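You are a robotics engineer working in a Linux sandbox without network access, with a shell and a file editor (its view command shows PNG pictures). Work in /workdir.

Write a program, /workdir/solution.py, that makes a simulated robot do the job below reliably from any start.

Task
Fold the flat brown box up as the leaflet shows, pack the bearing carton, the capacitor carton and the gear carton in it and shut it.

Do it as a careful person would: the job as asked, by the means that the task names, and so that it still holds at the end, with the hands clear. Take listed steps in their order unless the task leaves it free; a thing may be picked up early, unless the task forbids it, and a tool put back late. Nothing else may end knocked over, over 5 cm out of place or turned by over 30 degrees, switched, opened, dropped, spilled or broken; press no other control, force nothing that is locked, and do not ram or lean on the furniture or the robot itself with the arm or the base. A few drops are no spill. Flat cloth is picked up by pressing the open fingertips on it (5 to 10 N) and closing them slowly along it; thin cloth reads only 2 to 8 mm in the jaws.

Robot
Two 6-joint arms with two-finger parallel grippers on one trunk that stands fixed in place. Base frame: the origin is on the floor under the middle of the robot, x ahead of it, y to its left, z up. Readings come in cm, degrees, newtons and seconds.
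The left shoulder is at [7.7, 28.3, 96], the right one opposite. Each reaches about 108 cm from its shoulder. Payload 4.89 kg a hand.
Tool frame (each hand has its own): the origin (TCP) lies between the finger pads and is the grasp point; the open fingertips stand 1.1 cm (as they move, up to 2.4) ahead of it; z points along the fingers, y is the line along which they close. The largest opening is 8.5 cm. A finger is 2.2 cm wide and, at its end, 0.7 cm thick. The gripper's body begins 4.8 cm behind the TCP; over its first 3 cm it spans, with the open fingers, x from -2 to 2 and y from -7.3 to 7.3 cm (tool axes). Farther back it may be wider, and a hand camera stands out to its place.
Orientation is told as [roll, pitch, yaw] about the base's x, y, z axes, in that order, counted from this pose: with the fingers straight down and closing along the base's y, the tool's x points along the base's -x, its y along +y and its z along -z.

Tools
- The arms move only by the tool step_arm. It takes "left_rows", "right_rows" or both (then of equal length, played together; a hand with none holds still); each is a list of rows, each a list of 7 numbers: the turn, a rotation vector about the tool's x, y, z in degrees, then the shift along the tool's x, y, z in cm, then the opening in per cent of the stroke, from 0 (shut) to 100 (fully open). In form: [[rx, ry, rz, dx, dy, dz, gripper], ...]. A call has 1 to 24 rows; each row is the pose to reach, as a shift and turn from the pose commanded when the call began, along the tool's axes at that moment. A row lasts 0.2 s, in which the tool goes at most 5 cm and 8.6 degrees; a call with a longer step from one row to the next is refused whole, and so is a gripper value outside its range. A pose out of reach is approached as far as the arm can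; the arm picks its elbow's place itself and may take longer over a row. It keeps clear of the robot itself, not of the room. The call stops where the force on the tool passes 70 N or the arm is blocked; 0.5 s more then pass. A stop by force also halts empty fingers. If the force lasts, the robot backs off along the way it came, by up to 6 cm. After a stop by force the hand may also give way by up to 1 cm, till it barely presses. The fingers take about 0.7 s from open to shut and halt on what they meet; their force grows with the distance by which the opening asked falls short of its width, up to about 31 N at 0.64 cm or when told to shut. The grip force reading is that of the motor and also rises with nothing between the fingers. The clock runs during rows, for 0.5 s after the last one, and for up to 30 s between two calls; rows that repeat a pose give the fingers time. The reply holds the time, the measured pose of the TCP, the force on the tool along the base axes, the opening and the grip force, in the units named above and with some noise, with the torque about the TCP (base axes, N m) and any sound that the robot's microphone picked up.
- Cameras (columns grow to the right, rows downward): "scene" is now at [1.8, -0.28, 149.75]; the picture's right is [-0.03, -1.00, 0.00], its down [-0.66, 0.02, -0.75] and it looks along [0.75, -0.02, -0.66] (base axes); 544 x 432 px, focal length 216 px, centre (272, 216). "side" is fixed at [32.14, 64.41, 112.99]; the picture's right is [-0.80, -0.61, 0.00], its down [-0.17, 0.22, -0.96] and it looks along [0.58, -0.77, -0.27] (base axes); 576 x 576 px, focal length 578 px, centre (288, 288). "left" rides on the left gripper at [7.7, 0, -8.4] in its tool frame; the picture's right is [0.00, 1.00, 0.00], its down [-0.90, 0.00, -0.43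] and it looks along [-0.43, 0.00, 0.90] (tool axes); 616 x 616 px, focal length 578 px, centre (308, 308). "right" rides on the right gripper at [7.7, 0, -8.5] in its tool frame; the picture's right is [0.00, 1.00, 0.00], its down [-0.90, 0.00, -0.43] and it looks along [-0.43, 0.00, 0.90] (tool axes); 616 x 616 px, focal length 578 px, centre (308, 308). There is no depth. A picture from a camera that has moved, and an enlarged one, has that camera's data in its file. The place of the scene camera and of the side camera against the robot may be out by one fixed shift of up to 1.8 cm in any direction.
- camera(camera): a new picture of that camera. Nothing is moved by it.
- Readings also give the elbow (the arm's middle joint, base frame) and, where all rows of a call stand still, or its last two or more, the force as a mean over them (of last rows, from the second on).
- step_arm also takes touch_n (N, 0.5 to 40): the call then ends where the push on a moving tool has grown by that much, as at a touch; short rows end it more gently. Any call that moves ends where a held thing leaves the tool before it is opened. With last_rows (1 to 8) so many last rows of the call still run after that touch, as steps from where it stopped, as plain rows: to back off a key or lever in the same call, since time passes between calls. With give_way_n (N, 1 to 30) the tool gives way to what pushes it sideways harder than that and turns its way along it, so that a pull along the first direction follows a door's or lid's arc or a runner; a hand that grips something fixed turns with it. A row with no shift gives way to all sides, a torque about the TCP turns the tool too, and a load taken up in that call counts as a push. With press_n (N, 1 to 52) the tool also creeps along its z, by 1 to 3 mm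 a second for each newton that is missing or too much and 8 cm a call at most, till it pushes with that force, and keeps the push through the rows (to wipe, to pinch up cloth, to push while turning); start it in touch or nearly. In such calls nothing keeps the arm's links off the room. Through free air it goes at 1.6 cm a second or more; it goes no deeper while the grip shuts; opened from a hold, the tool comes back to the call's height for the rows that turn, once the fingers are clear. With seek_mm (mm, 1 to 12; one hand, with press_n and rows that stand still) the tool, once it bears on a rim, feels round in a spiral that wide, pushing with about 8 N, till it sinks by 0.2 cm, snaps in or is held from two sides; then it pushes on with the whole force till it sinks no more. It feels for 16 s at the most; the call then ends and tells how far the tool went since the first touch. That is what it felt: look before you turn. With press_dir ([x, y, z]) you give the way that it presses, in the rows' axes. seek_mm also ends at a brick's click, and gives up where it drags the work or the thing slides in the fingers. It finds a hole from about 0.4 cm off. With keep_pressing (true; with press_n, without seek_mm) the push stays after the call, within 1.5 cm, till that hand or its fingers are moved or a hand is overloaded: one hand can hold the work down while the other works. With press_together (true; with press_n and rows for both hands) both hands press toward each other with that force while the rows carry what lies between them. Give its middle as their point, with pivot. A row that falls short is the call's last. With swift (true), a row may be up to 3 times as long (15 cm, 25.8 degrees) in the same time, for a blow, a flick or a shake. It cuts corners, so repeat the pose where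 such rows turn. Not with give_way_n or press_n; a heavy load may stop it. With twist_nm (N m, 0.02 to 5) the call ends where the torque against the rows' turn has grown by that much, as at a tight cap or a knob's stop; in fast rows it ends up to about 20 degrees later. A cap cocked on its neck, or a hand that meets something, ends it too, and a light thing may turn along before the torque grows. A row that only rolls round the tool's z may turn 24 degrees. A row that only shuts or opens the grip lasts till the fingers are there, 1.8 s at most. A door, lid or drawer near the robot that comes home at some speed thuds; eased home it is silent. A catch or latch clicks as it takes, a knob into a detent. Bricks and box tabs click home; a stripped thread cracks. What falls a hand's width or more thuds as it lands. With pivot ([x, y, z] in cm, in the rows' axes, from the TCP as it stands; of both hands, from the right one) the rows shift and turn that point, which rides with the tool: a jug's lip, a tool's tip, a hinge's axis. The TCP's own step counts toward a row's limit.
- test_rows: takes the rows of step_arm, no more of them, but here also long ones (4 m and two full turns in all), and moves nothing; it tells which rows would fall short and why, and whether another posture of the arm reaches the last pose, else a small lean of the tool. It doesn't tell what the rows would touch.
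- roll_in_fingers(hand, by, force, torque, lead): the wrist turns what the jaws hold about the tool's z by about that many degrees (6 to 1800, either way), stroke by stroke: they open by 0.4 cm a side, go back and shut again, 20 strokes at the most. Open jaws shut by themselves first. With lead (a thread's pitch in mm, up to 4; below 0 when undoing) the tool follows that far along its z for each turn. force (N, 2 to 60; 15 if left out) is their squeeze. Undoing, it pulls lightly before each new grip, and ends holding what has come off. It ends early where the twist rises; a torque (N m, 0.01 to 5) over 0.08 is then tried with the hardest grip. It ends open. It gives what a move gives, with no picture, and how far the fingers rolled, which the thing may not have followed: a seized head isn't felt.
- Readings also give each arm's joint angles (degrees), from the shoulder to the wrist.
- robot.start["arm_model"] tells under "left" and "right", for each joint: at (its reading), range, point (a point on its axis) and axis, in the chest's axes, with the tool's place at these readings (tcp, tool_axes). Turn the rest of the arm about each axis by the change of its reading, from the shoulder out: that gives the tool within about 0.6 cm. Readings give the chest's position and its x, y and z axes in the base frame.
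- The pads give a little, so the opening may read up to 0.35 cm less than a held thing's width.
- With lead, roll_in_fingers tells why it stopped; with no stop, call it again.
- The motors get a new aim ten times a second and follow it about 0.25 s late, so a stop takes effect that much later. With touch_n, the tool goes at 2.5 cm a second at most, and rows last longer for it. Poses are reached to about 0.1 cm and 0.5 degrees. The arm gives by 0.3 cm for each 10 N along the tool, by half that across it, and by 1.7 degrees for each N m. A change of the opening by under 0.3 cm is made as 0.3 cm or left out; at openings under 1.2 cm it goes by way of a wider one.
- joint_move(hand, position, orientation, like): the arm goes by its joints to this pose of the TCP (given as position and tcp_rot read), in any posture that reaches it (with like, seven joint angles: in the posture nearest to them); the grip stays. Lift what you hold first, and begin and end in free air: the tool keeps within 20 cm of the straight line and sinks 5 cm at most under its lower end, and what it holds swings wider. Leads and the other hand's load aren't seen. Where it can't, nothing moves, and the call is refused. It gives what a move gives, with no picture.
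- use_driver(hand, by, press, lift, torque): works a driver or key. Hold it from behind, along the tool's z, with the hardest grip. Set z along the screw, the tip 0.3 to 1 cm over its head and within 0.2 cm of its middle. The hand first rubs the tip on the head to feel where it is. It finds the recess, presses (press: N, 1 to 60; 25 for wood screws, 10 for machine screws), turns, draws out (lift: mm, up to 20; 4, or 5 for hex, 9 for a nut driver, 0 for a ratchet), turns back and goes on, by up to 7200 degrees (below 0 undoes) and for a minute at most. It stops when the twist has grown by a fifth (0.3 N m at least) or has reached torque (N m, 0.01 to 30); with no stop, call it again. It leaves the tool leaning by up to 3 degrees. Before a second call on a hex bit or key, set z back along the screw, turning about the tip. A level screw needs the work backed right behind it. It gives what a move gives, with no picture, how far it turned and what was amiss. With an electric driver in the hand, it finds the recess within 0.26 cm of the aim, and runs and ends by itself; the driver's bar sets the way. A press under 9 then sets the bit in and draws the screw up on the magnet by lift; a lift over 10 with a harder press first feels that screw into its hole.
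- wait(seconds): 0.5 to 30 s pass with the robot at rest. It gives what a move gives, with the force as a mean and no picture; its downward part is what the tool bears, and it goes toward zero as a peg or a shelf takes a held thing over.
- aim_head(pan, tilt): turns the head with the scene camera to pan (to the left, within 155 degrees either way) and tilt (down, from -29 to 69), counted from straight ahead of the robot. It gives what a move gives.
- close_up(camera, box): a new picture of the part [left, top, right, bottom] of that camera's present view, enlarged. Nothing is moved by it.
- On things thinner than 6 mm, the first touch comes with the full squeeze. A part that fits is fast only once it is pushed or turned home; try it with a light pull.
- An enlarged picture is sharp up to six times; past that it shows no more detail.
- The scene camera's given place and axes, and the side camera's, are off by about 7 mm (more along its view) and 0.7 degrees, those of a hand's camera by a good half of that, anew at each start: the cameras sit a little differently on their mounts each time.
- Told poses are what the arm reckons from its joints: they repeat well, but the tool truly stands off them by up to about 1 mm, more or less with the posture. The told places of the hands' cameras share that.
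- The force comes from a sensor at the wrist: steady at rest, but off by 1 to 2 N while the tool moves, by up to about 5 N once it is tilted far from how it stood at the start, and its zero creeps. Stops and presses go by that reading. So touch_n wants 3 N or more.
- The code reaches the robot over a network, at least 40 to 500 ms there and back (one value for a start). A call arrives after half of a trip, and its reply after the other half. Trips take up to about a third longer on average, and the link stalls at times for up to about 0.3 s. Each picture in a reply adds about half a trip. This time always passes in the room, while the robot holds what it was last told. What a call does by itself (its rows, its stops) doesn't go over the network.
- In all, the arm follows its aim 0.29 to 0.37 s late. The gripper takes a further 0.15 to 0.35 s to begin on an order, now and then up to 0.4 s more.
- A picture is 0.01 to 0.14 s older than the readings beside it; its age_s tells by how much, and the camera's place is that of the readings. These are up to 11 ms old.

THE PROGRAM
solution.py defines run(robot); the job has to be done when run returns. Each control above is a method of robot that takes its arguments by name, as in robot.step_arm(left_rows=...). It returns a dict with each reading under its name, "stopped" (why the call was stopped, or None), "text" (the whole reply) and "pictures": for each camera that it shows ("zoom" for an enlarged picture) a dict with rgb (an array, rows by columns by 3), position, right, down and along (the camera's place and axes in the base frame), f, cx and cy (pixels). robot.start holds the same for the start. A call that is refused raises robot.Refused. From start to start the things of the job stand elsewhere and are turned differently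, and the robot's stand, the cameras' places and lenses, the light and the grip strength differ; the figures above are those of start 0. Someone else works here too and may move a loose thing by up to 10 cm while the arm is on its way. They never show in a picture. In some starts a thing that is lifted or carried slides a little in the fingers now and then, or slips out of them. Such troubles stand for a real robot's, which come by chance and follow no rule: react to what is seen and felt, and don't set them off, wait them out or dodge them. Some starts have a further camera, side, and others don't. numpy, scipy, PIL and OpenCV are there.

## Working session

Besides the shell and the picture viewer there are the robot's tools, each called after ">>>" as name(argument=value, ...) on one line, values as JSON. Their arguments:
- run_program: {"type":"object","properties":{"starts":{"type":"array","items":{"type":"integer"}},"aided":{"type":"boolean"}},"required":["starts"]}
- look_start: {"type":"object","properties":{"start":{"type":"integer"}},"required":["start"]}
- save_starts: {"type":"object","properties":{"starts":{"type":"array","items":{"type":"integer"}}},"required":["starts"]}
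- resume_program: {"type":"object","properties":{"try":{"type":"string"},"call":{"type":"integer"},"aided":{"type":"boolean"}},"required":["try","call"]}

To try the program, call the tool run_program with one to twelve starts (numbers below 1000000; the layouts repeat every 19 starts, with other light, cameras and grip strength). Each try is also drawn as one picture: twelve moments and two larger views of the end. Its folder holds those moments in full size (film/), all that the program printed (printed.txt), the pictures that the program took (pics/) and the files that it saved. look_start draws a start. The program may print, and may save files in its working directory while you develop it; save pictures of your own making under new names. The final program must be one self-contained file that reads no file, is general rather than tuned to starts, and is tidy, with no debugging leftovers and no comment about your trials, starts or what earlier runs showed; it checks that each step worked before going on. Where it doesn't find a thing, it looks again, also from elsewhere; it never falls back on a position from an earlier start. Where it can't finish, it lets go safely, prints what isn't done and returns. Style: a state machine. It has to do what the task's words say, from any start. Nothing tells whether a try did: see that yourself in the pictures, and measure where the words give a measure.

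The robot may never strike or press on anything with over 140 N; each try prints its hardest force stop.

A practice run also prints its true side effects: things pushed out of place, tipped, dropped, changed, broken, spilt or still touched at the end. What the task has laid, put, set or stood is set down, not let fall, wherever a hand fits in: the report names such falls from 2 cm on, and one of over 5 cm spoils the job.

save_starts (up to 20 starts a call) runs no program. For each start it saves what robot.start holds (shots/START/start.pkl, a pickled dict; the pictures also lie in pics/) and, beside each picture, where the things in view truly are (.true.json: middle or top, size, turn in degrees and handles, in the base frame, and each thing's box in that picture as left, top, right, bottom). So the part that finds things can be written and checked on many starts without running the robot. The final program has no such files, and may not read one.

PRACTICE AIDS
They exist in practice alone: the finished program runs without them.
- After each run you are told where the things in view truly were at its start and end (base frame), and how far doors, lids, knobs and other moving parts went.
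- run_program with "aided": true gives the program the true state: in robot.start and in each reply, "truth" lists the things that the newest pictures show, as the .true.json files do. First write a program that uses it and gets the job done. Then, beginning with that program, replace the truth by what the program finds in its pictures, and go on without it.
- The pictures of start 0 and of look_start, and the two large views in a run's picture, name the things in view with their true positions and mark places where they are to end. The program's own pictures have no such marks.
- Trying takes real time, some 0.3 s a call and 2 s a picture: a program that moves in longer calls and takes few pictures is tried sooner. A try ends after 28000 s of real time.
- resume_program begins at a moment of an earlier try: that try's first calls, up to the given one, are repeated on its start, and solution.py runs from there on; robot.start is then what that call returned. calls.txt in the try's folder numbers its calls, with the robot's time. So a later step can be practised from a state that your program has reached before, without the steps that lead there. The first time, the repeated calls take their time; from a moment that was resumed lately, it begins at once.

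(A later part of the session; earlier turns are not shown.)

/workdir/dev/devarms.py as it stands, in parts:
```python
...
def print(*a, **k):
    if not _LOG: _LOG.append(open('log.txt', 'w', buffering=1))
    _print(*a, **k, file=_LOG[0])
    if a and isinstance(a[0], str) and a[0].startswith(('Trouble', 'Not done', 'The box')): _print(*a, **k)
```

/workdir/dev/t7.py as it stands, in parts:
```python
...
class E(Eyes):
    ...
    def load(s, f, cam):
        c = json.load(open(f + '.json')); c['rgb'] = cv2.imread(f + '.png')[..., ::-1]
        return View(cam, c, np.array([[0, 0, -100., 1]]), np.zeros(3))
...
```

```bash
cd /workdir/dev; cat job.py | sed -n 330,610p
```

```text
        heard = ""
        for force in (26, 38, 46, 52):
            self.arms.press(RIGHT, force)
            heard += self.arms.reading["text"]
            show(self, 'pressed'); self.peek()  #DEV
            self.go(LEFT, self.at(LEFT).moved(-0.45 * Z), pace=0.1)
            heard += self.arms.reading["text"]
            show(self, 'slid'); self.peek()  #DEV
            if "click" in heard and force > 30:
                break
        off = self.at(RIGHT).moved(5 * Z)
        self.arms.fly({RIGHT: [self.box @ off, self.box @ off.moved(3 * Z - 16 * V)]}, pace=2.5)
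        self.arms.grip(LEFT, 3.0)
        return "click" in heard

    def lock_front_wall(self):
        self.hold("floor")
        self.unsure |= {"front wall", "inner wall"}
        self.roll_inner_wall()
        self.locked |= self.press_tabs_home()
        self.angles.update({"front wall": 90, "inner wall": 180})
        self.look(LEFT, 0, 4)
        self.peek()  #DEV
        self.expect("front wall", 84)
        self.expect("inner wall", 168, 195)
        if not self.locked:
            raise Trouble("the tabs have not clicked into their slots")
        return "fold_back_ears"

    def fold_back_ears(self):
        self.hold("front wall")
        axes = attitude(0, 10, -V)
        for side, word in reversed(NAME.items()):
            if self.angles[f"{word} back ear"] < 78:
                self.swing_ear(RIGHT, side, "back", axes)
                self.look(RIGHT, 2 * side, -8, axes)
                self.expect(f"{word} back ear", 78)
        return "fold_lid_edges"

    def fold_lid_edges(self):
        """Folds the flap and the wings while the bench backs the lid. The flap is left springy, to hold the lid shut."""
        self.travel(RIGHT, tip_at(vec(0, -32, 16), UPRIGHT))
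        self.fold_flat_panel(RIGHT, "flap", "lid", 42, 110, 0.5)
        for word in NAME.values():
            self.fold_flat_panel(RIGHT, f"{word} wing", "lid", 83, 163, 3, pry_v=-19.4, sweep_v=-23.0)
        return "raise_back_wall"

    def raise_back_wall(self):
        """Takes the near wing in the jaws and swings the back wall up by it, with the lid."""
        def by_wing(wall, gap=0.0):
            lid = panel_poses(ORIGIN, {"back wall": wall})["lid"]
            return lid @ tip_at(vec(-8.15, -22.0, 1.75), attitude(-90, 55, -V)).opened(gap)

        rest = self.angles["back wall"]
        if rest < 25:
            self.hold("front wall")
            self.unsure |= {"back wall", "lid"}
            self.travel(RIGHT, by_wing(rest, 3.5), height=by_wing(rest).tip[2] + 6)
            if not 0.1 < self.arms.grip(RIGHT, 0) < 0.7:
                raise Trouble("the wing is not in the jaws")
            self.go(RIGHT, *[by_wing(wall) for wall in steps(rest, 88, 4)])
            self.arms.wait(25)
            self.go(RIGHT, *[by_wing(wall) for wall in steps(88, 52, 5)])
            self.arms.grip(RIGHT, 3.5)
            self.go(RIGHT, by_wing(52, 3.5).drawn_back(9))
            self.look(RIGHT, -4, -12, attitude(-60, 8, -V))
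            self.expect("back wall", 25)
        self.held_at = None
        self.park(*HANDS)
        return "find_carton"

    # ------------------------------------------------------------ states: packing and shutting

    def room(self, hand, way, name):
        """How near the arm comes to the box and the other cartons at poses in the base frame; less than any if out of reach."""
        things = [pose @ PANELS[part].rim for part, pose in panel_poses(self.box, self.angles).items() if part != "floor"]
        things = np.vstack(things + [carton.rim() for other, carton in self.cartons.items() if other != name])
        postures = [self.arms.posture(hand, pose) for pose in way]
        if any(posture is None for posture in postures):
            return -np.inf
        balls = np.vstack([self.arms.balls(hand, posture, way[0].gap) for posture in postures])
        return (np.linalg.norm(things[:, None] - balls[:, :3], axis=2) - balls[:, 3]).min()

    def plan_grasp(self, name):
        """The hand, its pose and the width to take a carton by: its ends if it can be, leant as the reach asks for."""
        carton, plans = self.cartons[name], []
        for hand, crosswise in product(HANDS, (0, 1)):
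            yaw = (carton.pose.yaw + 90 * crosswise + 90) % 180 - 90
            toward, width = turn(Z, yaw) @ -U, carton.size[1 - crosswise]
            for lean in range(0, 43, 3):
                grasp = tip_at(carton.pose.place + (0.45 + 1.1 * sin(lean)) * Z - 0.8 * sin(lean) * toward,
                               attitude(yaw, lean, toward), width).opened(width + 1.8)
                if (room := self.room(hand, [grasp, above(grasp)], name)) > -np.inf:
                    awkward = lean + abs(yaw) / 4 + 12 * (hand == RIGHT) + 40 * crosswise * np.ptp(carton.size[:2])
                    cost = awkward - 25 * min(room, 1.2)
                    plans.append((cost, hand, grasp if room > 0 else grasp.opened(width + 0.9), width))
                    print('   plan', hand, crosswise, round(yaw), lean, round(room, 1), round(cost))  #DEV
                    break
        if not plans:
            raise Trouble(f"the {name} carton is out of reach")
        return min(plans, key=lambda plan: plan[0])[1:]

    def plan_carry(self, hand, name, down):
        """The lowest way round the raised lid and over the far side, to above the pose down; in the box frame."""
        ways = []
        for height, axes in product((8.5, 11, 15, 19, 23), (down.axes, attitude(0, 24, -U))):
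            lifted = above(self.at(hand), height)
            gate = Pose(down.place + vec(13, -2, height + 0.5) - SLOTS[name], axes, down.gap)
            way = [lifted, *lifted.toward(gate, 6), *gate.toward(down.moved(height * Z), 2), down.moved(5.5 * Z)]
            ways.append((self.room(hand, [self.box @ pose for pose in way], name), way))
            if ways[-1][0] > 1:
                break
        print('   carry', [round(w[0], 2) for w in ways])  #DEV
        return max(ways, key=lambda way: way[0])[1]

    def spot(self, name, view, middle, half, share=0.7):
        """Notes where a view shows a carton. Tells whether it does."""
        carton = self.eyes.find_carton(name, view, middle, half, self.bench_edge, share)
        if carton:
            self.cartons[name] = carton
        return carton is not None

    def in_slot(self, name):
        corners = self.box.inverse() @ self.cartons[name].rim()
        return bool(np.abs(corners[:, 0]).max() < 7.9 and np.abs(corners[:, 1] + 0.5).max() < 6.9 and corners[:, 2].max() < 4.8
                    and abs(corners[:, 0].mean() - SLOTS[name][0]) < 1.1)

    def find_carton(self):
        """Looks for the next carton behind the box, then in it and all round it."""
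        name = self.waiting[0]
        for u, v, yaw, lean in POSTS:
            point = self.box @ vec(u, v, 0)
            hand = LEFT if point[1] > -5 else RIGHT
            post = tip_at(vec(u, v, 0), attitude(yaw, np.clip(point[0] - 68, 0, lean), -U)).drawn_back(30)
            self.arms.fly({hand: self.way(hand, post, 24), OTHER[hand]: self.way(OTHER[hand], PARKED[OTHER[hand]], 24)})
            view = self.eyes.view(hand)
            if [self.spot(other, view, point, 25) for other in self.waiting][0]:
                return "check_carton" if self.in_slot(name) else "pick_carton"
        raise Trouble(f"the {name} carton is nowhere to be seen")

    def pick_carton(self):
        """Takes the carton, after a last look from close by."""
        name = self.waiting[0]
        hand, grasp, width = self.plan_grasp(name)
        self.arms.fly({OTHER[hand]: self.way(OTHER[hand], PARKED[OTHER[hand]], 24)})
        self.arms.fly({hand: self.way(hand, self.box.inverse() @ above(grasp), 22)})
        self.arms.go(hand, above(grasp), pace=0.5, touch_n=8)
        was = self.cartons[name]
        if not self.spot(name, self.eyes.view(hand), was.pose.place, 12, 0.5) or not self.cartons[name].lies_like(was):
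            raise Trouble(f"the {name} carton has been moved")
        carton = self.cartons[name]
        grasp = carton.pose @ (was.pose.inverse() @ grasp)
        self.arms.fly({hand: [above(grasp), above(grasp, 4.0)]}, pace=2.0)
        self.arms.go(hand, grasp, pace=0.5, touch_n=5)
        gap = self.arms.grip(hand, width - 1.2)
        show(self, 'gripped', [hand]); snap(self, hand)  #DEV
        if abs(gap - width + 0.1) > 0.5:
            raise Trouble(f"the {name} carton is not in the jaws")
        self.carrier, self.carton_in_hand = hand, self.arms.aim[hand].inverse() @ carton.pose
        return "put_carton_in"

    def put_carton_in(self):
        name, hand, held = self.waiting[0], self.carrier, self.at(self.carrier)
        axes = attitude(0, min(22, np.degrees(np.arccos(min(1, -held.axes[2, 2])))), -U)
        down = Pose(SLOTS[name] - axes @ self.carton_in_hand.place, axes, held.gap)
        self.go(hand, *self.plan_carry(hand, name, down), pace=2.0, swing=5.0)
        show(self, 'over', [hand]); snap(self, hand); self.peek()  #DEV
        if not self.feel(hand, -6.3 * Z, force=4, pace=0.3) or self.at(hand).place[2] > down.place[2] + 1.9:
            raise Trouble(f"the {name} carton does not come down on the box's floor")
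        show(self, 'down', [hand]); self.peek()  #DEV
        self.arms.grip(hand, self.arms.measured(hand).gap + 1.0)
        self.carrier = None
        self.go(hand, self.at(hand).drawn_back(3), self.at(hand).drawn_back(3).moved(9 * Z), pace=1.5)
        return "check_carton"

    def check_carton(self):
        """Looks into the box, where all that was packed so far has to lie in its place."""
        self.arms.fly({RIGHT: self.way(RIGHT, PARKED[RIGHT], 24)})
        self.look(LEFT, -1, 0, attitude(0, 4, V))
        view = self.eyes.view(LEFT)
        packed = [name for name in CARTONS if name not in self.waiting[1:]]
        amiss = [name for name in packed if not (self.spot(name, view, self.box @ SLOTS[name], 10) and self.in_slot(name))]
        self.waiting = amiss + self.waiting[1:]
        if amiss:
            raise Trouble(f"the {amiss[0]} carton does not lie in its place")
        return "find_carton" if self.waiting else "shut_lid"

    def shut_lid(self):
        """The right hand lowers the lid while the left one holds the box and tucks the flap in."""
        def lower(*states, pace=0.5):
            self.go(RIGHT, *[behind_lid(*state) for state in between(*states)], pace=pace, touch_n=14)
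            show(self, 'lowered'); self.peek()  #DEV

        def rock(first, last):
            self.arms.press(LEFT, 15, *[self.box @ on_front_wall(lean).moved(slip) for lean in steps(first, last, 3)])
            show(self, 'rocked'); self.peek()  #DEV

        self.travel(RIGHT, PARKED[RIGHT], height=24)
        self.hold("front wall")
        self.measure(RIGHT)
        self.unsure = {"back wall", "lid", "flap"}
        wall, lid = self.angles["back wall"] - 10, self.angles["lid"]
        start = behind_lid(wall, lid, 12.5, 55)
        self.travel(RIGHT, start.moved(-9 * V), height=20)
        self.go(RIGHT, start)
        lower((wall, lid, 12.5, 55), (70, lid, 11, 55), (90, lid, 8.5, 50), (90, 64, 9.5, 32))
        slip = self.at(LEFT).place - on_front_wall().place
        rock(35, 0)
        lower((90, 64, 9.5, 32), (90, 70, 9.6, 31), pace=0.4)
        rock(0, 10)  # makes way for the lid's edge, while the fingertips still guide the flap
        lower((90, 70, 9.6, 31), (90, 79, 9.7, 30), pace=0.4)
        self.held_at = None
        off = self.at(LEFT).moved(2.5 * Z + 1.5 * V)  # outward too, for the lid's edge now overhangs the fingertips
        self.arms.fly({LEFT: [self.box @ off, self.box @ off.moved(4 * Z + 16 * V)]}, pace=1.5)
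        show(self, 'left'); self.peek()  #DEV
        lower((90, 79, 9.7, 30), (90, 91, 10, 15), pace=0.3)
        self.arms.wait(4)
        self.go(RIGHT, self.at(RIGHT).moved(2 * Z), pace=0.4)
        self.angles.update({"back wall": 88, "lid": 92, "flap": 88})
        self.unsure = {"lid", "near wing", "far wing"}
        self.look(RIGHT, 0, -2, attitude(90, 0))
        self.expect("lid", 88, 100)
        for word in NAME.values():
            self.expect(f"{word} wing", 45)
        return "withdraw"

    def withdraw(self):
        self.park(*HANDS)
        return None

    def recover(self, state):
        """Lets go after a trouble and looks at the box anew. Names the state to go on with."""
        self.let_go()
        if state in ("survey", "place_blank"):
            return "survey"
        self.unsure |= self.last_worked | (self.worked & {"back wall"})
        self.look(LEFT)
        return "find_carton" if state.endswith(("carton", "carton_in")) else state


STEPS = {
    "survey": "finding the blank",
    "place_blank": "laying the blank ready",
    "fold_sides": "folding up the sides",
    "fold_front_ears": "turning in the front ears",
    "raise_front_wall": "raising the front wall",
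    "lock_front_wall": "locking the front wall",
    "fold_back_ears": "turning in the back ears",
    "fold_lid_edges": "folding the lid's flap and wings",
    "raise_back_wall": "raising the back wall",
    "find_carton": "finding the cartons",
    "pick_carton": "picking the cartons",
    "put_carton_in": "putting the cartons in",
    "check_carton": "checking the cartons",
    "shut_lid": "shutting the lid",
    "withdraw": "taking the hands away",
}


def run(robot):
    dev_prepare(robot)  #DEV
    job, state, troubled, failures = Job(robot), "survey", False, Counter()
    job, state = dev_start(job, state)  #DEV
    while state and failures[state] < TRIES:
        try:
            if dev_state(job, state, troubled): return  #DEV
            state, troubled = job.recover(state) if troubled else getattr(job, state)(), False
        except (Trouble, robot.Refused) as trouble:
            print(f"Trouble with {STEPS[state]}: {trouble}.")
            failures[state] += 1
            troubled = True
    if state:
        with suppress(Trouble, robot.Refused):
            job.let_go()
        print("Not done:", ", ".join(list(STEPS.values())[list(STEPS).index(state):]) + ".")
    else:
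        print("The box is folded, packed and shut.")
```

```bash
cd /workdir/dev; cat core.py; cat model.py
```

```text
"""Folds the flat mailer box, packs three cartons in it and shuts it.

Box frame: the origin is on the bench under the middle of the box's floor, u runs across the
blank (away from the robot), v along it (from the lid to the front wall), z up. Lengths in cm.
"""
from collections import Counter
from contextlib import suppress
from copy import copy
from itertools import product

import numpy as np
import cv2
from scipy.spatial.transform import Rotation

HANDS = LEFT, RIGHT = "left", "right"
STROKE = 8.5
U, V, Z = np.eye(3)


class Trouble(Exception):
    """A step did not work as it should."""


# ---------------------------------------------------------------- geometry

def vec(*values):
    return np.array(values, float)


def unit(a):
    return a / np.linalg.norm(a)


def turn(axis, degrees):
    return Rotation.from_rotvec(np.radians(degrees) * unit(axis)).as_matrix()


def sin(degrees):
    return np.sin(np.radians(degrees))


def cos(degrees):
    return np.cos(np.radians(degrees))


def steps(first, last, size):
    return np.linspace(first, last, int(np.ceil(abs(last - first) / size)) + 1)


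UPRIGHT = np.diag([-1.0, 1.0, -1.0])  # tool axes with the fingers straight down


def attitude(yaw=0.0, lean=0.0, toward=V):
    """Tool axes: fingers down, turned by yaw, then the wrist leant toward a level direction."""
    return turn(np.cross(Z, toward), lean) @ turn(Z, yaw) @ UPRIGHT


def tip_reach(gap):
    """How far the fingertips stand ahead of the TCP at this opening."""
    return float(np.interp(gap, [0, 2.5, 4, 5.1, 6.5, 7.5, 8.5], [2.33, 2.32, 2.18, 1.99, 1.68, 1.38, 1.02]))


class Pose:
    """A place and axes, and for a hand the opening of its fingers."""

    def __init__(self, place, axes, gap=0.0):
        self.place, self.axes, self.gap = np.array(place, float), axes, gap

    def __matmul__(self, other):
        if isinstance(other, Pose):
            return Pose(self @ other.place, self.axes @ other.axes, other.gap)
        return np.asarray(other) @ self.axes.T + self.place

    def inverse(self):
        return Pose(-self.axes.T @ self.place, self.axes.T)

    def moved(self, shift):
        return Pose(self.place + shift, self.axes, self.gap)

    def drawn_back(self, by):
        return self.moved(-by * self.axes[:, 2])

    def opened(self, gap):
        return Pose(self.place, self.axes, gap)

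    def toward(self, goal, count):
        """So many poses in even steps from this one to goal."""
        spin = Rotation.from_matrix(self.axes.T @ goal.axes).as_rotvec()
        return [Pose(self.place + share * (goal.place - self.place),
                     self.axes @ Rotation.from_rotvec(share * spin).as_matrix(), goal.gap)
                for share in np.arange(1, count + 1) / count]

    def angle_to(self, other):
        return np.degrees(Rotation.from_matrix(self.axes.T @ other.axes).magnitude())

    @property
    def yaw(self):
        return np.degrees(np.arctan2(self.axes[1, 0], self.axes[0, 0]))

    @property
    def tip(self):
        return self @ vec(0, 0, tip_reach(self.gap))


ORIGIN = Pose(vec(0, 0, 0), np.eye(3))


def level_pose(x, y, z, yaw):
    return Pose([x, y, z], turn(Z, yaw))


def tip_at(point, axes, gap=0.0, finger=0):
    """The hand's pose that brings the middle of the fingertips, or one pad's end, to a point."""
    return Pose(point - axes @ vec(0, finger * gap / 2, tip_reach(gap)), axes, gap)


def tip_against(point, axes, push):
    """The pose in which the shut fingers' leading corner, seen along push, is at a point."""
    along = axes.T @ push
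    corner = np.clip(along[:2] / 0.15, -1, 1) * vec(1.05, 0.6)
    return tip_at(point - axes[:, :2] @ corner, axes)


# ---------------------------------------------------------------- arms

WRIST = 24.2  # from the TCP back to the middle of the wrist


class Arms:
    """Moves the hands through poses in the base frame and keeps track of what was commanded."""

    def __init__(self, robot):
        self.robot = robot
        self.reading = robot.start
        self.model = robot.start["arm_model"]
        self.chest = Pose(robot.start["chest position"], np.array(robot.start["chest axes"]).T)
        self.aim = {hand: self.measured(hand) for hand in HANDS}

    def measured(self, hand):
        axes = Rotation.from_euler("xyz", self.reading[hand + "_tcp_rot"], degrees=True).as_matrix()
        gap = min(STROKE, self.reading[hand + "_finger_gap"])
        return Pose(self.reading[hand + "_position"], axes @ UPRIGHT, gap)

    def force(self, hand):
        return np.array(self.reading.get(hand + "_mean force", self.reading[hand + "_wrist_force"]))

    def joint_angles(self, hand):
        return np.array(self.reading[hand + "_joint angles"])

    def chain(self, hand, angles):
        """A point and the direction of each joint's axis, and the tool's pose, at these joint angles."""
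        model, pose, joints, axes = self.model[hand], self.chest, [], []
        for at, point, axis, angle in zip(model["at"], np.array(model["point"]), np.array(model["axis"]), angles):
            joints.append(pose @ point)
            axes.append(pose.axes @ axis)
            if axis.any():
                spin = turn(axis, angle - at)
                pose = pose @ Pose(point - spin @ point, spin)
        return np.array(joints), np.array(axes), pose @ Pose(model["tcp"], np.array(model["tool_axes"]).T)

    def posture(self, hand, goal):
        """Joint angles that reach the goal with the elbow still a little bent, or None."""
        low, high = np.array(self.model[hand]["range"]).T
        low[3] += 11
        angles = self.joint_angles(hand)
        for _ in range(30):
            joints, axes, tool = self.chain(hand, angles)
            miss = np.append(goal.place - tool.place, 20 * Rotation.from_matrix(goal.axes @ tool.axes.T).as_rotvec())
            if np.linalg.norm(miss) < 0.05:
                return angles
            rates = np.hstack([np.cross(axes, tool.place - joints), 20 * axes]).T
            step = np.degrees(np.linalg.lstsq(rates, miss, rcond=None)[0])
            angles = np.clip(angles + step * min(1, 15 / np.abs(step).max()), low, high)
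        return None

    def balls(self, hand, angles, gap):
        """The arm's outline as balls, one row of x, y, z and radius for each."""
        joints, _, tool = self.chain(hand, angles)
        balls = [(tool @ vec(0, side * (gap / 2 + out), z), radius) for side in (-1, 1)
                 for out, z, radius in ((0.3, 1.3, 1.3), (0.5, -0.7, 1.4), (1.3, -3, 2.0))]
        balls += [(tool @ vec(0, side * 5, -6.3), 2.3) for side in (-1, 1)]
        balls += [(tool @ vec(0, 0, z), 4.3) for z in (-8, -12, -16, -20, -24, -27)]
        balls += [(tool @ vec(8.2, 0, -9.6), 2.2), (tool @ vec(5.5, 0, -13), 1.5)]
        wrist = tool @ vec(0, 0, -WRIST)
        for start, end, radius in ((wrist, wrist + 1.3 * (joints[5] - wrist), 4.3), (joints[5], joints[4], 4.3),
                                   (joints[4], joints[3], 5.0), (joints[3], joints[1], 7.0)):
            balls += [(point, radius) for point in np.linspace(start, end, int(np.linalg.norm(end - start) / 3) + 2)]
        return np.array([[*point, radius] for point, radius in balls])

    def _path(self, hand, poses, pace, swing):
        path, last = [], self.aim[hand]
        for pose in poses:
            rows = max(np.linalg.norm(pose.place - last.place) / pace, last.angle_to(pose) / swing, 0.01)
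            path += last.toward(pose, int(np.ceil(rows)))
            last = pose
        return path

    def _rows(self, hand, path):
        back = self.aim[hand].inverse()
        rows = []
        for pose in path:
            step = back @ pose
            spin = Rotation.from_matrix(step.axes).as_rotvec(degrees=True)
            rows.append([*spin.tolist(), *step.place.tolist(), float(np.clip(100 * pose.gap / STROKE, 0, 100))])
        return rows

    def _stopped_at(self, hand, path):
        """After a stop the commanded pose lies on the path, as far along as the tool got."""
        here = self.measured(hand)
        best, least = here.opened(self.aim[hand].gap), 0.5
        for start, end in zip([self.aim[hand]] + path, path):
            line = end.place - start.place
            share = np.clip((here.place - start.place) @ line / max(line @ line, 1e-9), 0, 1)
            place = start.place + share * line
            if np.linalg.norm(place - here.place) < least:
                spin = Rotation.from_matrix(start.axes.T @ end.axes).as_rotvec()
                best = Pose(place, start.axes @ Rotation.from_rotvec(spin * share).as_matrix(), end.gap)
                least = np.linalg.norm(place - here.place)
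        return best

    def move(self, plans, pace=3.5, swing=8.0, **options):
        """Plays a list of poses for each hand in plans. Tells why it was stopped, or None."""
        paths = {hand: self._path(hand, poses, pace, swing) for hand, poses in plans.items()}
        count = max(map(len, paths.values()))
        for path in paths.values():
            path += [path[-1]] * (count - len(path))
        size = int(np.ceil(count / np.ceil(count / 24)))
        for first in range(0, count, size):
            parts = {hand: path[first:first + size] for hand, path in paths.items()}
            rows = {hand + "_rows": self._rows(hand, part) for hand, part in parts.items()}
            self.reading = self.robot.step_arm(**rows, **options)
            stopped = self.reading["stopped"]
            self.note(plans, options)  #DEV
            for hand, part in parts.items():
                self.aim[hand] = self._stopped_at(hand, part) if stopped else part[-1]
            if stopped:
                return stopped
        return None

    def go(self, hand, *poses, **options):
        stopped = self.move({hand: list(poses)}, **options)
        if stopped:
            raise Trouble(f"the {hand} arm was stopped ({stopped})")

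    def fly(self, plans, **options):
        """Moves one hand or both to poses in free air, where the readings tell what is commanded."""
        stopped = self.move(plans, **options)
        if stopped:
            raise Trouble(f"the arms were stopped ({stopped})")
        for hand in plans:
            here, aim = self.measured(hand), self.aim[hand]
            self.aim[hand] = Pose(here.place if np.linalg.norm(here.place - aim.place) > 0.2 else aim.place,
                                  here.axes if here.angle_to(aim) > 0.7 else aim.axes, aim.gap)

    def feel(self, hand, shift, force=3.0, pace=0.12):
        """Moves by shift at the most, until the hand meets something. Tells whether it did."""
        return bool(self.move({hand: [self.aim[hand].moved(shift)]}, pace=pace, touch_n=force))

    def press(self, hand, force, *poses):
        """Presses straight down, on the spot or through the poses, and goes on pressing after the call."""
        aim = self.aim[hand]
        self.go(hand, *(poses or [aim] * 8), pace=0.6, swing=3.0, press_n=force, keep_pressing=True,
                press_dir=(-aim.axes.T @ Z).tolist())

    def grip(self, hand, gap):
        """Sets the opening and tells how wide the fingers then stand."""
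        self.move({hand: [self.aim[hand].opened(gap)]})
        return self.measured(hand).gap

    def wait(self, seconds):
        self.reading = self.robot.wait(seconds=seconds)


# ---------------------------------------------------------------- the blank

CARD = 0.3
HALF = CARD / 2
NEAR, FAR = -1, 1
NAME = {NEAR: "near", FAR: "far"}


def across(root, end, root_half, end_half):
    """The outline of a panel that hangs on a crease across the blank."""
    return [(-root_half, root), (root_half, root), (end_half, end), (-end_half, end)]


class Panel:
    """A convex piece of the flat blank. Its outline begins with the crease that it hangs on."""

    def __init__(self, parent, outline, side=FAR):
        corners = np.array([(side * u, v, 0.0) for u, v in outline])
        if np.cross(corners[1] - corners[0], corners[2] - corners[1])[2] < 0:
            corners = np.roll(corners[::-1], 2, axis=0)
        self.parent, self.corners = parent, corners
        spans = np.roll(corners, -1, axis=0) - corners
        self.runs = spans / np.linalg.norm(spans, axis=1, keepdims=True)
        self.outward = np.cross(self.runs, Z)
        self.depth = ((corners[0] - corners) @ self.outward[0]).max()
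        counts = np.maximum(1, (np.linalg.norm(spans, axis=1) / 0.7).astype(int))
        self.edge = np.repeat(np.arange(len(corners)), counts)
        shares = np.concatenate([(np.arange(count) + 0.5) / count for count in counts])
        self.rim = corners[self.edge] + shares[:, None] * spans[self.edge]

    def folded(self, angle):
        spin = turn(self.runs[0], angle)
        return Pose(self.corners[0] - spin @ self.corners[0], spin)

    def holds(self, points, margin=0.0):
        return (points @ self.outward.T < (self.corners * self.outward).sum(axis=1) + margin).all(axis=1)

    def on_crease(self, points):
        offsets = points - self.corners[0]
        along = offsets @ self.runs[0]
        return (np.abs(offsets @ self.outward[0]) < 0.1) & (along > 0) & (along < (self.corners[1] - self.corners[0]) @ self.runs[0])


PANELS = {
    "floor": Panel(None, across(-8.15, 8.15, 8.65, 8.65)),
    "front wall": Panel("floor", across(8.15, 12.95, 8.75, 8.75)),
    "wall top": Panel("front wall", across(12.95, 13.64, 8.35, 8.35)),
    "inner wall": Panel("wall top", across(13.64, 18.2, 8.35, 8.05)),
    "back wall": Panel("floor", across(-8.15, -12.97, 8.6, 8.6)),
    "lid": Panel("back wall", across(-12.97, -28.26, 8.25, 8.25)),
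    "flap": Panel("lid", across(-28.26, -32.3, 7.7, 6.45)),
}
for which, word in NAME.items():
    PANELS.update({
        f"{word} side": Panel("floor", [(8.65, -7.85), (8.65, 7.85), (13.45, 7.85), (13.45, -7.85)], which),
        f"{word} front ear": Panel(f"{word} side", [(8.95, 7.82), (13.25, 7.82), (13.25, 11.8), (12.2, 13.75), (8.95, 13.75)], which),
        f"{word} back ear": Panel(f"{word} side", [(8.95, -7.82), (13.25, -7.82), (13.25, -11.35), (12.2, -13.3), (8.95, -13.3)], which),
        f"{word} wing": Panel("lid", [(8.2, -27.62), (8.2, -13.57), (8.9, -13.72), (9.65, -14.17), (10.5, -15.07),
                                      (11.4, -16.37), (12.25, -17.97), (12.25, -26.02)], which),
        f"{word} tab": Panel("inner wall", [(3.1, 18.2), (6.3, 18.2), (6.3, 18.5), (3.1, 18.5)], which),
    })


CARTONS = {"bearing": vec(4.4, 4.4, 2.4), "capacitor": vec(3.4, 5.8, 2.6), "gear": vec(4.0, 5.2, 2.2)}


def panel_poses(box, angles):
    """Where each panel's middle plane is. The inner wall's angle counts both creases of the wall's top."""
    roll = angles.get("inner wall", 0.0)
    top = max(roll / 4, roll - 90)
    angles = {**angles, "wall top": top, "inner wall": roll - top}
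    poses = {"floor": box @ ORIGIN.moved(HALF * Z)}
    for name, panel in PANELS.items():
        if panel.parent:
            poses[name] = poses[panel.parent] @ panel.folded(angles.get(name, 0.0))
    return poses


class Crease:
    """A crease seen end on: a point of it, its panel's length, and the panel's way at 0 and 90 degrees."""

    def __init__(self, point, length, out, up=Z):
        self.point, self.length, self.out, self.up = point, length, out, up

    @classmethod
    def of(cls, name, angles, u=0.0, v=0.0):
        """The crease that a panel hangs on, in the box frame, next to the flat blank's point u, v."""
        panel = PANELS[name]
        parent = panel_poses(ORIGIN, angles)[panel.parent]
        root, run = panel.corners[0], panel.runs[0]
        return cls(parent @ (root + (vec(u, v, 0) - root) @ run * run), panel.depth,
                   parent.axes @ -panel.outward[0], parent.axes @ Z)

    def along(self, angle):
        return cos(angle) * self.out + sin(angle) * self.up

    def ahead(self, angle):
        """The direction in which the panel moves as it is folded."""
        return self.along(angle + 90)

    def back(self, angle, radius):
        """A point on the panel's outer face."""
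        return self.point + radius * self.along(angle) - HALF * self.ahead(angle)

    def tip_on(self, angle, radius, axes):
        """The hand's pose with its shut fingertips on the panel's outer face."""
        return tip_against(self.back(angle, radius), axes, self.ahead(angle))

    def pushing(self, angle):
        """The pose in which upright shut fingers hold the panel of a level crease at this angle."""
        if angle > 90:
            return self.tip_on(angle, self.length - 1.4, UPRIGHT)
        corner = self.back(angle, self.length) - 1.4 * Z - 0.55 * cos(angle) ** 2 * self.out
        return tip_against(np.maximum(corner, [-np.inf, -np.inf, CARD]), UPRIGHT, -self.out)


RANGES = {"front wall": (0, 92), "inner wall": (0, 186), "back wall": (0, 92), "lid": (-10, 98), "flap": (0, 105),
          **{f"{word} {part}": span for word in NAME.values()
             for part, span in (("side", (0, 100)), ("front ear", (-30, 110)), ("back ear", (-30, 110)), ("wing", (0, 110)))}}


class Carton:
    """Where a carton's underside is, and its width, length and height as it lies."""

    def __init__(self, pose, size):
        self.pose, self.size = pose, size

    def rim(self):
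        """Points round the edge of its top."""
        width, length, height = self.size
        return self.pose @ (Panel(None, across(-length / 2, length / 2, width / 2, width / 2)).rim + height * Z)

    def lies_like(self, other):
        return bool((self.size == other.size).all() and np.linalg.norm(self.pose.place - other.pose.place) < 2
                    and self.pose.angle_to(other.pose) < 15)
```

```bash
cd /workdir/dev; cat deveyes.py devarms.py evalrun.py mk.sh final.sh; ls /workdir/shots | head -50; python -c "
from PIL import Image; import numpy as np
a=np.array(Image.open('/workdir/runs/050_start238/pics/005_zoom.png')).astype(float)
print(a.shape)
c=np.log(a[190:215,310:340].reshape(-1,3)+6); print(np.median(c,0), np.median(c-c[:,:1],0))
"
```

```text
import pickle, time
TN = {'front wall': 'front wall', 'back wall': 'back wall', 'lid': 'lid', 'flap': 'lid flap'}
for _w, _t in (('near', 'right'), ('far', 'left')):
    TN.update({f'{_w} side': f'{_t} side', f'{_w} front ear': f'{_t} front ear', f'{_w} back ear': f'{_t} back ear', f'{_w} wing': f'{_t} lid wing'})
def true_angles(T, angles):
    a = dict(angles)
    a.update({n: T[t]['now'] for n, t in TN.items() if t in T})
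    if 'inner wall' in T and 'wall top' in T: a['inner wall'] = T['inner wall']['now'] + T['wall top']['now']
    return a
def true_carton(T, name):
    t = T[name + ' carton']; c = t['centre']
    return level_pose(c[0], c[1], t['foot_top_z'][0], (t['yaw'] + 180) % 180 - 90)
SH = {n: ''.join(w[0] for w in n.split()) for n in RANGES}; SH.update({'far wing': 'fwg', 'near wing': 'nwg', 'flap': 'flap', 'lid': 'lid'})
def box_error(b, T):
    if 'flat brown box' not in T: return ''
    t = true_box(T); return f"err{b.place - t.place} {b.yaw - t.yaw:.2f}"
RealEyes = Eyes
class Tap:
    def __init__(self, robot): self.robot, self.last = robot, {}
    def __getattr__(self, name):
        def call(**k):
            self.last = getattr(self.robot, name)(**k); return self.last
        return call
class Eyes(RealEyes):
    def __init__(self, robot, arms):
        RealEyes.__init__(self, Tap(robot), arms); self.log, self.taken = [], []
    def _view(self, camera, picture):
        v = RealEyes._view(self, camera, picture)
        v.rec = dict(name=camera, cam={k: x for k, x in picture.items() if k != 'rgb'}, reading={k: x for k, x in self.arms.reading.items() if k not in ('pictures', 'text', 'truth')}, T=truth(self.robot.last))
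        self.taken.append(v.rec); return v
    def save(self, kind, views, **data):
        self.log.append(dict(kind=kind, state=STATE[0], views=list(views), mounts=dict(self.mounts), tints={k: v.copy() for k, v in self.tints.items()}, **data))
        pickle.dump(dict(log=self.log, model=self.arms.model), open('looks.pkl', 'wb'))
        T = {}
        for v in views: T.update(v['T'])
        return T
    def find_blank(self):
        self.taken = []
        try: b = RealEyes.find_blank(self)
        finally: T = self.save('find', self.taken[2:])
        print('     found', b.place, round(b.yaw, 1), box_error(b, T)); return b
    def calibrate(self, views, box):
        T = self.save('calibrate', [v.rec for v in views]); b = RealEyes.calibrate(self, views, box)
        print('     calib', b.place, round(b.yaw, 1), box_error(b, T)); return b
    def measure(self, hand, box, angles, unsure, worked):
        self.taken = []; t = time.process_time()
        try: b, a = RealEyes.measure(self, hand, box, angles, unsure, worked)
        finally: T = self.save('measure', self.taken, box=(box.place, box.axes), angles=dict(angles), unsure=set(unsure), worked=set(worked))
        ta = true_angles(T, {n: np.nan for n in RANGES}); q = self.report
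        print(f'     look#{len(self.log) - 1}', b.place, round(b.yaw, 1), box_error(b, T), f'q{q[0]:.2f} {q[1]:.2f}',
              ' '.join(f"{SH[n]}={a[n]:.0f}" + (f"/{ta[n]:.0f}" if np.isfinite(ta[n]) else '') for n in RANGES if n in unsure or abs(a[n] - ta[n]) > 4 or abs(a[n] - angles[n]) > 6), q[2] or '', f'{time.process_time() - t:.1f}s')
        return b, a
    def find_carton(self, name, view, middle, half, nearest, share):
        T = self.save('carton', [view.rec], name=name, middle=middle, half=half, nearest=nearest)
        c = RealEyes.find_carton(self, name, view, middle, half, nearest, share); r = self.report
        o = f'     carton#{len(self.log) - 1} {name} m{r[0]:.2f} q{r[2]:.2f} ' + ('NONE' if c is None else f'{c.pose.place} {c.pose.yaw:.0f} {c.size}')
        if name + ' carton' in T:
            t = true_carton(T, name); o += f" true{t.place} {t.yaw:.0f} tilt {T[name + ' carton'].get('tilt')}"
        print(o); return c
np.set_printoptions(precision=2, suppress=True, linewidth=200)
def _note(self, plans, options):
    r = self.reading
    extra = [l for l in r['text'].split('\n') if not l.startswith(('clock', 'left_', 'right_', 'chest', 'head', 'left joints', 'right joints'))]
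    if r['stopped'] and 'as was asked' in r['stopped']:
        extra = [l for l in extra if 'as was asked' not in l]
    if extra: print('   NOTE', r['clock'], [l[:260] for l in extra])
Arms.note = _note
def show(job, tag, hands=(LEFT, RIGHT)):
    a = job.arms; inv = job.box.inverse()
    print(f"{tag} t={a.reading['clock']}", *[f"| {h[0]} tip{inv @ a.measured(h).tip} e{inv.axes @ (a.measured(h).place - a.aim[h].place)} F{inv.axes @ vec(*a.reading.get(h + '_mean force', a.reading[h + '_wrist_force']))} g{a.reading[h + '_finger_gap']}" for h in hands])
CAMS = {}
SHORT = {'right side': 'nS', 'left side': 'fS', 'right front ear': 'nFE', 'left front ear': 'fFE', 'right back ear': 'nBE', 'left back ear': 'fBE', 'front wall': 'FW', 'wall top': 'WT', 'inner wall': 'IW', 'back wall': 'BW', 'lid': 'LID', 'lid flap': 'FLAP', 'right lid wing': 'nW', 'left lid wing': 'fW'}
def truth(r):
    return {t['name'].replace('flat brown box ', ''): t for t in r.get('truth', [])}
def snap(job, cam, where=(0, 0, 2), half=15, tag=''):
    robot = job.arms.robot
    if cam in (LEFT, RIGHT):
        r = robot.camera(camera=cam)
    else:
        if cam == 'scene': CAMS[cam] = dict(job.eyes.overview.rec['cam'], rgb=job.eyes.overview.colour)
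        if cam not in CAMS:
            CAMS[cam] = (robot.start if cam in robot.start.get('pictures', {}) else robot.camera(camera=cam))['pictures'][cam]
        c = CAMS[cam]
        d = job.box @ vec(*where) - c['position']; z = d @ c['along']
        x = c['cx'] + c['f'] * (d @ c['right']) / z; y = c['cy'] + c['f'] * (d @ c['down']) / z; h = c['f'] * half / z
        H, W = c['rgb'].shape[:2]
        r = robot.close_up(camera=cam, box=[int(max(0, x - h)), int(max(0, y - h * H / W)), int(min(W, x + h)), int(min(H, y + h * H / W))])
    T = truth(r)
    o = ' '.join(f"{s}={T[n]['now']:.0f}" for n, s in SHORT.items() if n in T and abs(T[n]['now']) > 0.5)
    o += ' unseen:' + ','.join(s for n, s in SHORT.items() if n not in T)
    if 'flat brown box' in T:
        t = T['flat brown box']; o = f"box{job.box.inverse() @ vec(*t['centre'])} yaw {(t['yaw'] + 360) % 360 - 180} tilt {t['tilt']} " + o
    if T: print('     >', tag, o, *[f"{n[:4]}{job.box.inverse() @ vec(*T[n]['centre'])} {(T[n]['yaw'] + 180) % 180 - 90:.0f} t{T[n].get('tilt')}" for n in T if n.endswith(' carton') and STATE[0].endswith(('carton', 'carton_in', 'lid'))])
    return T
PIV = {'right side': (-8.65, 0), 'left side': (8.65, 0), 'front wall': (0, 8.15), 'back wall': (0, -8.15), 'flat brown box': (0, 0)}
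def true_box(T):
    t = T['flat brown box']; c = vec(*t['centre']); yaws = [np.radians(t['yaw'] - 180)]; w = [1 / .005]
    for n, p in PIV.items():
        if n in T and 'pivot' in T[n]:
            d = vec(*T[n]['pivot']) - c
            yaws.append(np.arctan2(d[1], d[0]) - np.arctan2(p[1], p[0])); w.append(8.4 / .04)
            a = T[n]['axis']; ref = {'right side': 90, 'left side': -90, 'front wall': 0, 'back wall': 180}[n]
            yaws.append(np.arctan2(a[1], a[0]) - np.radians(ref)); w.append(1 / .003)
    w = np.array(w) ** 2
    yaw = np.degrees(np.angle((w * np.exp(1j * np.array(yaws))).sum()))
    return Pose([c[0], c[1], 76.0], turn(Z, yaw))
PEEK = [False]
def _peek(self, tag=''):
    if PEEK[0]: snap(self, 'side' if PEEK[0] == 'side' else 'scene', half=16, tag=tag)
Job.peek = _peek
STATE = ['']
SAVED = []
OPT = dict(resume=None, state=None, held=None, stop=None, visits=99)
JOBKEYS = ('box', 'angles', 'unsure', 'last_worked', 'worked', 'locked', 'held_at', 'carrier', 'carton_in_hand', 'cartons', 'waiting', 'bench_edge')
def plain(x):
    if isinstance(x, Pose): return ('POSE', x.place.copy(), x.axes.copy(), x.gap)
    if isinstance(x, Carton): return ('CARTON', plain(x.pose), x.size)
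    if isinstance(x, (list, np.ndarray)): return x.copy()
    if isinstance(x, dict): return {k: plain(v) for k, v in x.items()}
    if isinstance(x, set): return set(x)
    return x
def posed(x):
    if isinstance(x, tuple) and len(x) == 4 and isinstance(x[0], str) and x[0] == 'POSE': return Pose(*x[1:])
    if isinstance(x, tuple) and len(x) == 3 and isinstance(x[0], str) and x[0] == 'CARTON': return Carton(posed(x[1]), x[2])
    if isinstance(x, dict): return {k: posed(v) for k, v in x.items()}
    return x
def dev_state(job, state, troubled):
    STATE[0] = state; print('==', 'recover' if troubled else state, job.arms.reading['clock'])
    SAVED.append(dict(state=state, clock=job.arms.reading['clock'], job=plain({k: getattr(job, k, None) for k in JOBKEYS}), aim=plain(job.arms.aim),
                      eyes=plain({k: v for k, v in vars(job.eyes).items() if k in ('mounts', 'tints')})))
    pickle.dump(dict(states=SAVED, model=job.arms.model), open('states.pkl', 'wb'))
    return state == OPT['stop'] or len(SAVED) > OPT['visits']
def dev_prepare(robot):
    if 'arm_model' not in robot.start:
        robot.start['arm_model'] = pickle.load(open('/workdir/runs/029_start5/looks.pkl', 'rb'))['model']
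def dev_start(job, state):
    if OPT['resume']:
        clock = job.arms.reading['clock']
        S = min(pickle.load(open(f"/workdir/runs/{OPT['resume']}/states.pkl", 'rb'))['states'], key=lambda s: abs(s['clock'] - clock))
        print('resumed', S['state'], S['clock'], clock)
        vars(job).update(posed(S['job'])); vars(job.eyes).update(posed(S['eyes'])); job.arms.aim = posed(S['aim'])
        job.eyes.overview = job.eyes.view('scene')
        job.worked = job.worked or {n for n, a in job.angles.items() if abs(a) > 5}
        return job, OPT['state'] or S['state']
    if OPT['state']:
        T = {}
        for cam in ('scene', 'side', LEFT, RIGHT):
            try: T.update(truth(job.arms.robot.camera(camera=cam)))
            except job.arms.robot.Refused: pass
        job.box = true_box(T); job.angles = true_angles(T, job.angles); job.held_at = OPT['held']
        job.peek('resumed')
        return job, OPT['state']
    return job, state
_print = print
_LOG = []
def print(*a, **k):
    if not _LOG: _LOG.append(open('log.txt', 'w', buffering=1))
    _print(*a, **k, file=_LOG[0])
    if a and isinstance(a[0], str) and a[0].startswith(('Trouble', 'Not done', 'The box')): _print(*a, **k)
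"""offline replay of the looks of a run with the real eyes"""
import sys,pickle,json,glob,time,numpy as np,cv2
exec(''.join(open('/workdir/dev/'+f).read() for f in ('core.py','model.py','eyes.py','eyes2.py')))
src=open('/workdir/dev/devarms.py').read(); exec(src[src.index('PIV = '):src.index('PEEK = ')])
src=open('/workdir/dev/deveyes.py').read(); exec(src[:src.index('class Eyes')])
np.set_printoptions(precision=2, suppress=True, linewidth=200)
class Replay(Eyes):
    def __init__(s,run):
        D=pickle.load(open(f'/workdir/runs/{run}/looks.pkl','rb')); s.log=D['log']
        class R: pass
        r=R(); r.start=dict(s.log[0]['views'][0]['reading'],arm_model=D['model'])
        Eyes.__init__(s,r,Arms(r))
        s.files=[(f,json.load(open(f))) for f in sorted(glob.glob(f'/workdir/runs/{run}/pics/*.json')) if 'true' not in f and '000_' not in f]
        k=0
        for l in s.log:
            for v in l['views']:
                for j in range(max(0,k-1),len(s.files)):
                    c=s.files[j][1]
                    if np.allclose(c['position'],v['cam']['position'],atol=.011) and abs(c['f']-v['cam']['f'])<.2 and abs(c['cx']-v['cam']['cx'])<.2:
                        v['file']=s.files[j][0][:-4]+'png'; k=j+1; break
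                else: print('no file',l['kind'],l['state'])
    def load(s,v):
        s.arms.reading=v['reading']; rgb=cv2.imread(v['file'])[...,::-1]
        w=s._view(v['name'],dict(v['cam'],rgb=rgb)); w.rgb=rgb; w.file=v['file']; return w
    def face(s,p): pass
    def close_up(s,p,h): return s.load(s.cur['views'][0])
    def view(s,cam): return s.load(s.cur['views'][-1])
def draw(view,figure,state,reach=0.2,k=2):
    im=cv2.resize(view.rgb[...,::-1].copy(),None,fx=k,fy=k,interpolation=cv2.INTER_CUBIC)
    e=Edges(view,figure,state,reach); P=figure.poses(state)
    for n,l,w,f in zip(e.parts,e.local,np.clip(0.4*np.log(e.strength/0.07+.01)/1.2+.5,0,1),e.found):
        p=(view.pixels(P[n]@l)+.5)*k-.5
        cv2.circle(im,tuple(np.int32(p*16)),2*16,(0,int(255*w),int(255*(1-w))),-1,cv2.LINE_AA,4)
    return im
def sheet(ims,out='/workdir/m1.png',cols=2,size=760):
    ims=[cv2.resize(i,(size,int(size*i.shape[0]/i.shape[1])),interpolation=cv2.INTER_AREA) for i in ims]
    h=max(i.shape[0] for i in ims); W=np.zeros((h*((len(ims)+cols-1)//cols),size*cols,3),np.uint8)
    for k,i in enumerate(ims): W[k//cols*h:k//cols*h+i.shape[0],k%cols*size:k%cols*size+size]=i
    cv2.imwrite(out,W)
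def allT(l):
    T={}
    for v in l['views']: T.update(v['T'])
    return T
def err(b,T):
    if 'flat brown box' not in T: return 'nobox'
    t=true_box(T); return f"{b.place-t.place} {b.yaw-t.yaw:5.2f}"
def start(run):
    E=Replay(run); E.cur=E.log[0]; t=time.time()
    b=E.find_blank(); print('find',err(b,allT(E.cur)),round(time.time()-t,1)); t=time.time()
    l=E.log[1]; views=[E.load(v) for v in l['views']]
    b=E.calibrate(views,b); print('calib',err(b,allT(l)),round(time.time()-t,1))
    b=E.settle(b,76.03); print('settle',err(b,allT(l)))
    return E,b
if __name__=='__main__':
    E,b=start(sys.argv[1])
    pickle.dump(E.mounts,open(f'/tmp/{sys.argv[1]}.mounts','wb'))
    sheet([draw(v,BOX,E.surveyed) for v in E.survey[:4]])
#!/bin/bash
cd /workdir/dev; cat core.py model.py eyes.py eyes2.py job.py deveyes.py devarms.py opt.py > /workdir/solution.py; python3 -m py_compile /workdir/solution.py
#!/bin/bash
cd /workdir/dev; cat core.py model.py eyes.py eyes2.py job.py | grep -v '#DEV' > /workdir/solution.py
python3 -m py_compile /workdir/solution.py && python3 lint.py /workdir/solution.py
0
1
10
100
101
102
103
104
105
106
107
108
109
11
110
111
112
113
114
115
116
117
118
119
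12
13
14
15
16
17
18
2
3
4
5
6
7
8
9
(432, 544, 3)
[5.30330491 5.20400669 5.02388052] [ 0.         -0.09982034 -0.28116739]
```

>>> save_starts(starts=[500,501,502,503,504,505,506,507,508,509,510,511,512,513,514,515,516,517,518,519])

```text
shots/500: start.pkl, pics/000_scene.true.json, pics/000_right.true.json, pics/000_left.true.json, pics/000_side.true.json
shots/501: start.pkl, pics/000_scene.true.json, pics/000_right.true.json, pics/000_left.true.json, pics/000_side.true.json
shots/502: start.pkl, pics/000_scene.true.json, pics/000_right.true.json, pics/000_left.true.json, pics/000_side.true.json
shots/503: start.pkl, pics/000_scene.true.json, pics/000_right.true.json, pics/000_left.true.json, pics/000_side.true.json
shots/504: start.pkl, pics/000_scene.true.json, pics/000_right.true.json, pics/000_left.true.json, pics/000_side.true.json
shots/505: start.pkl, pics/000_scene.true.json, pics/000_right.true.json, pics/000_left.true.json, pics/000_side.true.json
shots/506: start.pkl, pics/000_scene.true.json, pics/000_right.true.json, pics/000_left.true.json, pics/000_side.true.json
shots/507: start.pkl, pics/000_scene.true.json, pics/000_right.true.json, pics/000_left.true.json, pics/000_side.true.json
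shots/508: start.pkl, pics/000_scene.true.json, pics/000_right.true.json, pics/000_left.true.json, pics/000_side.true.json
shots/509: start.pkl, pics/000_scene.true.json, pics/000_right.true.json, pics/000_left.true.json, pics/000_side.true.json
shots/510: start.pkl, pics/000_scene.true.json, pics/000_right.true.json, pics/000_left.true.json, pics/000_side.true.json
shots/511: start.pkl, pics/000_scene.true.json, pics/000_right.true.json, pics/000_left.true.json, pics/000_side.true.json
shots/512: start.pkl, pics/000_scene.true.json, pics/000_right.true.json, pics/000_left.true.json, pics/000_side.true.json
shots/513: start.pkl, pics/000_scene.true.json, pics/000_right.true.json, pics/000_left.true.json, pics/000_side.true.json
shots/514: start.pkl, pics/000_scene.true.json, pics/000_right.true.json, pics/000_left.true.json, pics/000_side.true.json
shots/515: start.pkl, pics/000_scene.true.json, pics/000_right.true.json, pics/000_left.true.json, pics/000_side.true.json
shots/516: start.pkl, pics/000_scene.true.json, pics/000_right.true.json, pics/000_left.true.json, pics/000_side.true.json
shots/517: start.pkl, pics/000_scene.true.json, pics/000_right.true.json, pics/000_left.true.json, pics/000_side.true.json
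shots/518: start.pkl, pics/000_scene.true.json, pics/000_right.true.json, pics/000_left.true.json, pics/000_side.true.json
shots/519: start.pkl, pics/000_scene.true.json, pics/000_right.true.json, pics/000_left.true.json, pics/000_side.true.json
```

```bash
cd /workdir; ls shots/100 shots/100/pics; python -c "
import json
t=json.load(open('shots/100/pics/000_scene.true.json'))
print(type(t)); 
for x in (t if isinstance(t,list) else t.get('things',t)): print(str(x)[:200])
" | head -40
```

```text
shots/100:
pics
start.pkl

shots/100/pics:
000_left.json
000_left.png
000_left.true.json
000_right.json
000_right.png
000_right.true.json
000_scene.json
000_scene.png
000_scene.true.json
000_side.json
000_side.png
000_side.true.json
<class 'dict'>
{'name': 'flat brown box', 'centre': [55.2, -10.2, 76.1], 'size': [17.3, 16.3, 0.3], 'yaw': 167.0, 'tilt': 0, 'foot_top_z': [76.0, 76.3], 'box': [262, 209, 304, 245]}
{'name': 'bearing carton', 'centre': [80.6, 4.2, 77.2], 'size': [4.4, 4.4, 2.4], 'yaw': -73.0, 'tilt': 0, 'foot_top_z': [76.0, 78.4], 'box': [243, 181, 254, 192]}
{'name': 'flat brown box inside', 'top': [55.1, -10.4, 76.3], 'size': [14.6, 12.6], 'yaw': 167.0}
{'name': 'capacitor carton', 'centre': [80.4, -6.8, 77.3], 'size': [5.8, 3.4, 2.6], 'yaw': -106.0, 'tilt': 0, 'foot_top_z': [76.0, 78.6], 'box': [264, 180, 277, 190]}
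{'name': 'gear carton', 'centre': [80.2, -15.3, 77.1], 'size': [5.2, 4.0, 2.2], 'yaw': -90.0, 'tilt': 0, 'foot_top_z': [76.0, 78.2], 'box': [282, 180, 293, 189]}
{'name': 'test block lid', 'centre': [77.3, 30.0, 79.0], 'handles': [[71.4, 30.0, 79.5]], 'moves': 'turns', 'axis': [0.0, 1.0, 0.0], 'pivot': [83.2, 30.0, 79.7], 'now': -0.0, 'shut_open': [0.0, 100.0]
{'name': 'quick-connect test block', 'centre': [78.0, 30.0, 78.1], 'size': [8.0, 12.0, 4.2], 'yaw': -90.0, 'tilt': 0, 'foot_top_z': [76.0, 80.1], 'box': [185, 181, 206, 204]}
{'name': 'flat brown box lid', 'centre': [50.6, -30.3, 76.1], 'moves': 'turns', 'axis': [-0.98, 0.22, 0.0], 'pivot': [52.3, -22.9, 76.1], 'now': -0.0, 'shut_open': [90.0, 0.0], 'box': [314, 214, 354, 
{'name': 'flat brown box back wall', 'centre': [52.8, -20.5, 76.1], 'moves': 'turns', 'axis': [-0.98, 0.22, 0.0], 'pivot': [53.4, -18.2, 76.1], 'now': -0.0, 'shut_open': [90.0, 0.0], 'box': [302, 212,
{'name': 'flat brown box left lid wing', 'centre': [60.3, -32.9, 76.1], 'handles': [[61.4, -34.2, 76.1]], 'moves': 'turns', 'axis': [-0.22, -0.98, 0.0], 'pivot': [58.6, -32.2, 76.1], 'now': 0.0, 'shut
{'name': 'flat brown box left back ear', 'centre': [63.6, -22.9, 76.1], 'handles': [[62.2, -24.7, 76.1]], 'moves': 'turns', 'axis': [-0.98, 0.22, 0.0], 'pivot': [64.3, -20.3, 76.1], 'now': 0.0, 'shut_
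{'name': 'flat brown box right lid wing', 'centre': [40.7, -28.4, 76.1], 'handles': [[39.2, -29.2, 76.1]], 'moves': 'turns', 'axis': [0.22, 0.98, 0.0], 'pivot': [42.6, -28.5, 76.1], 'now': 0.0, 'shut_
{'name': 'flat brown box lid flap', 'centre': [48.5, -39.7, 76.1], 'handles': [[48.2, -40.9, 76.1]], 'moves': 'turns', 'axis': [-0.98, 0.22, 0.0], 'pivot': [48.9, -37.8, 76.1], 'now': 0.0, 'shut_open'
{'name': 'flat brown box right back ear', 'centre': [42.1, -18.0, 76.1], 'handles': [[42.0, -20.1, 76.1]], 'moves': 'turns', 'axis': [-0.98, 0.22, 0.0], 'pivot': [42.6, -15.4, 76.1], 'now': 0.0, 'shut
{'name': 'flat brown box inner wall', 'centre': [58.7, 5.4, 76.1], 'handles': [[59.1, 6.9, 76.1]], 'moves': 'turns', 'axis': [0.98, -0.22, 0.0], 'pivot': [58.2, 3.1, 76.1], 'now': 0.0, 'shut_open': [9
{'name': 'flat brown box left side', 'centre': [66.0, -12.7, 76.1], 'moves': 'turns', 'axis': [-0.22, -0.98, 0.0], 'pivot': [63.6, -12.1, 76.1], 'now': 0.0, 'shut_open': [90.0, 0.0], 'box': [269, 202,
```

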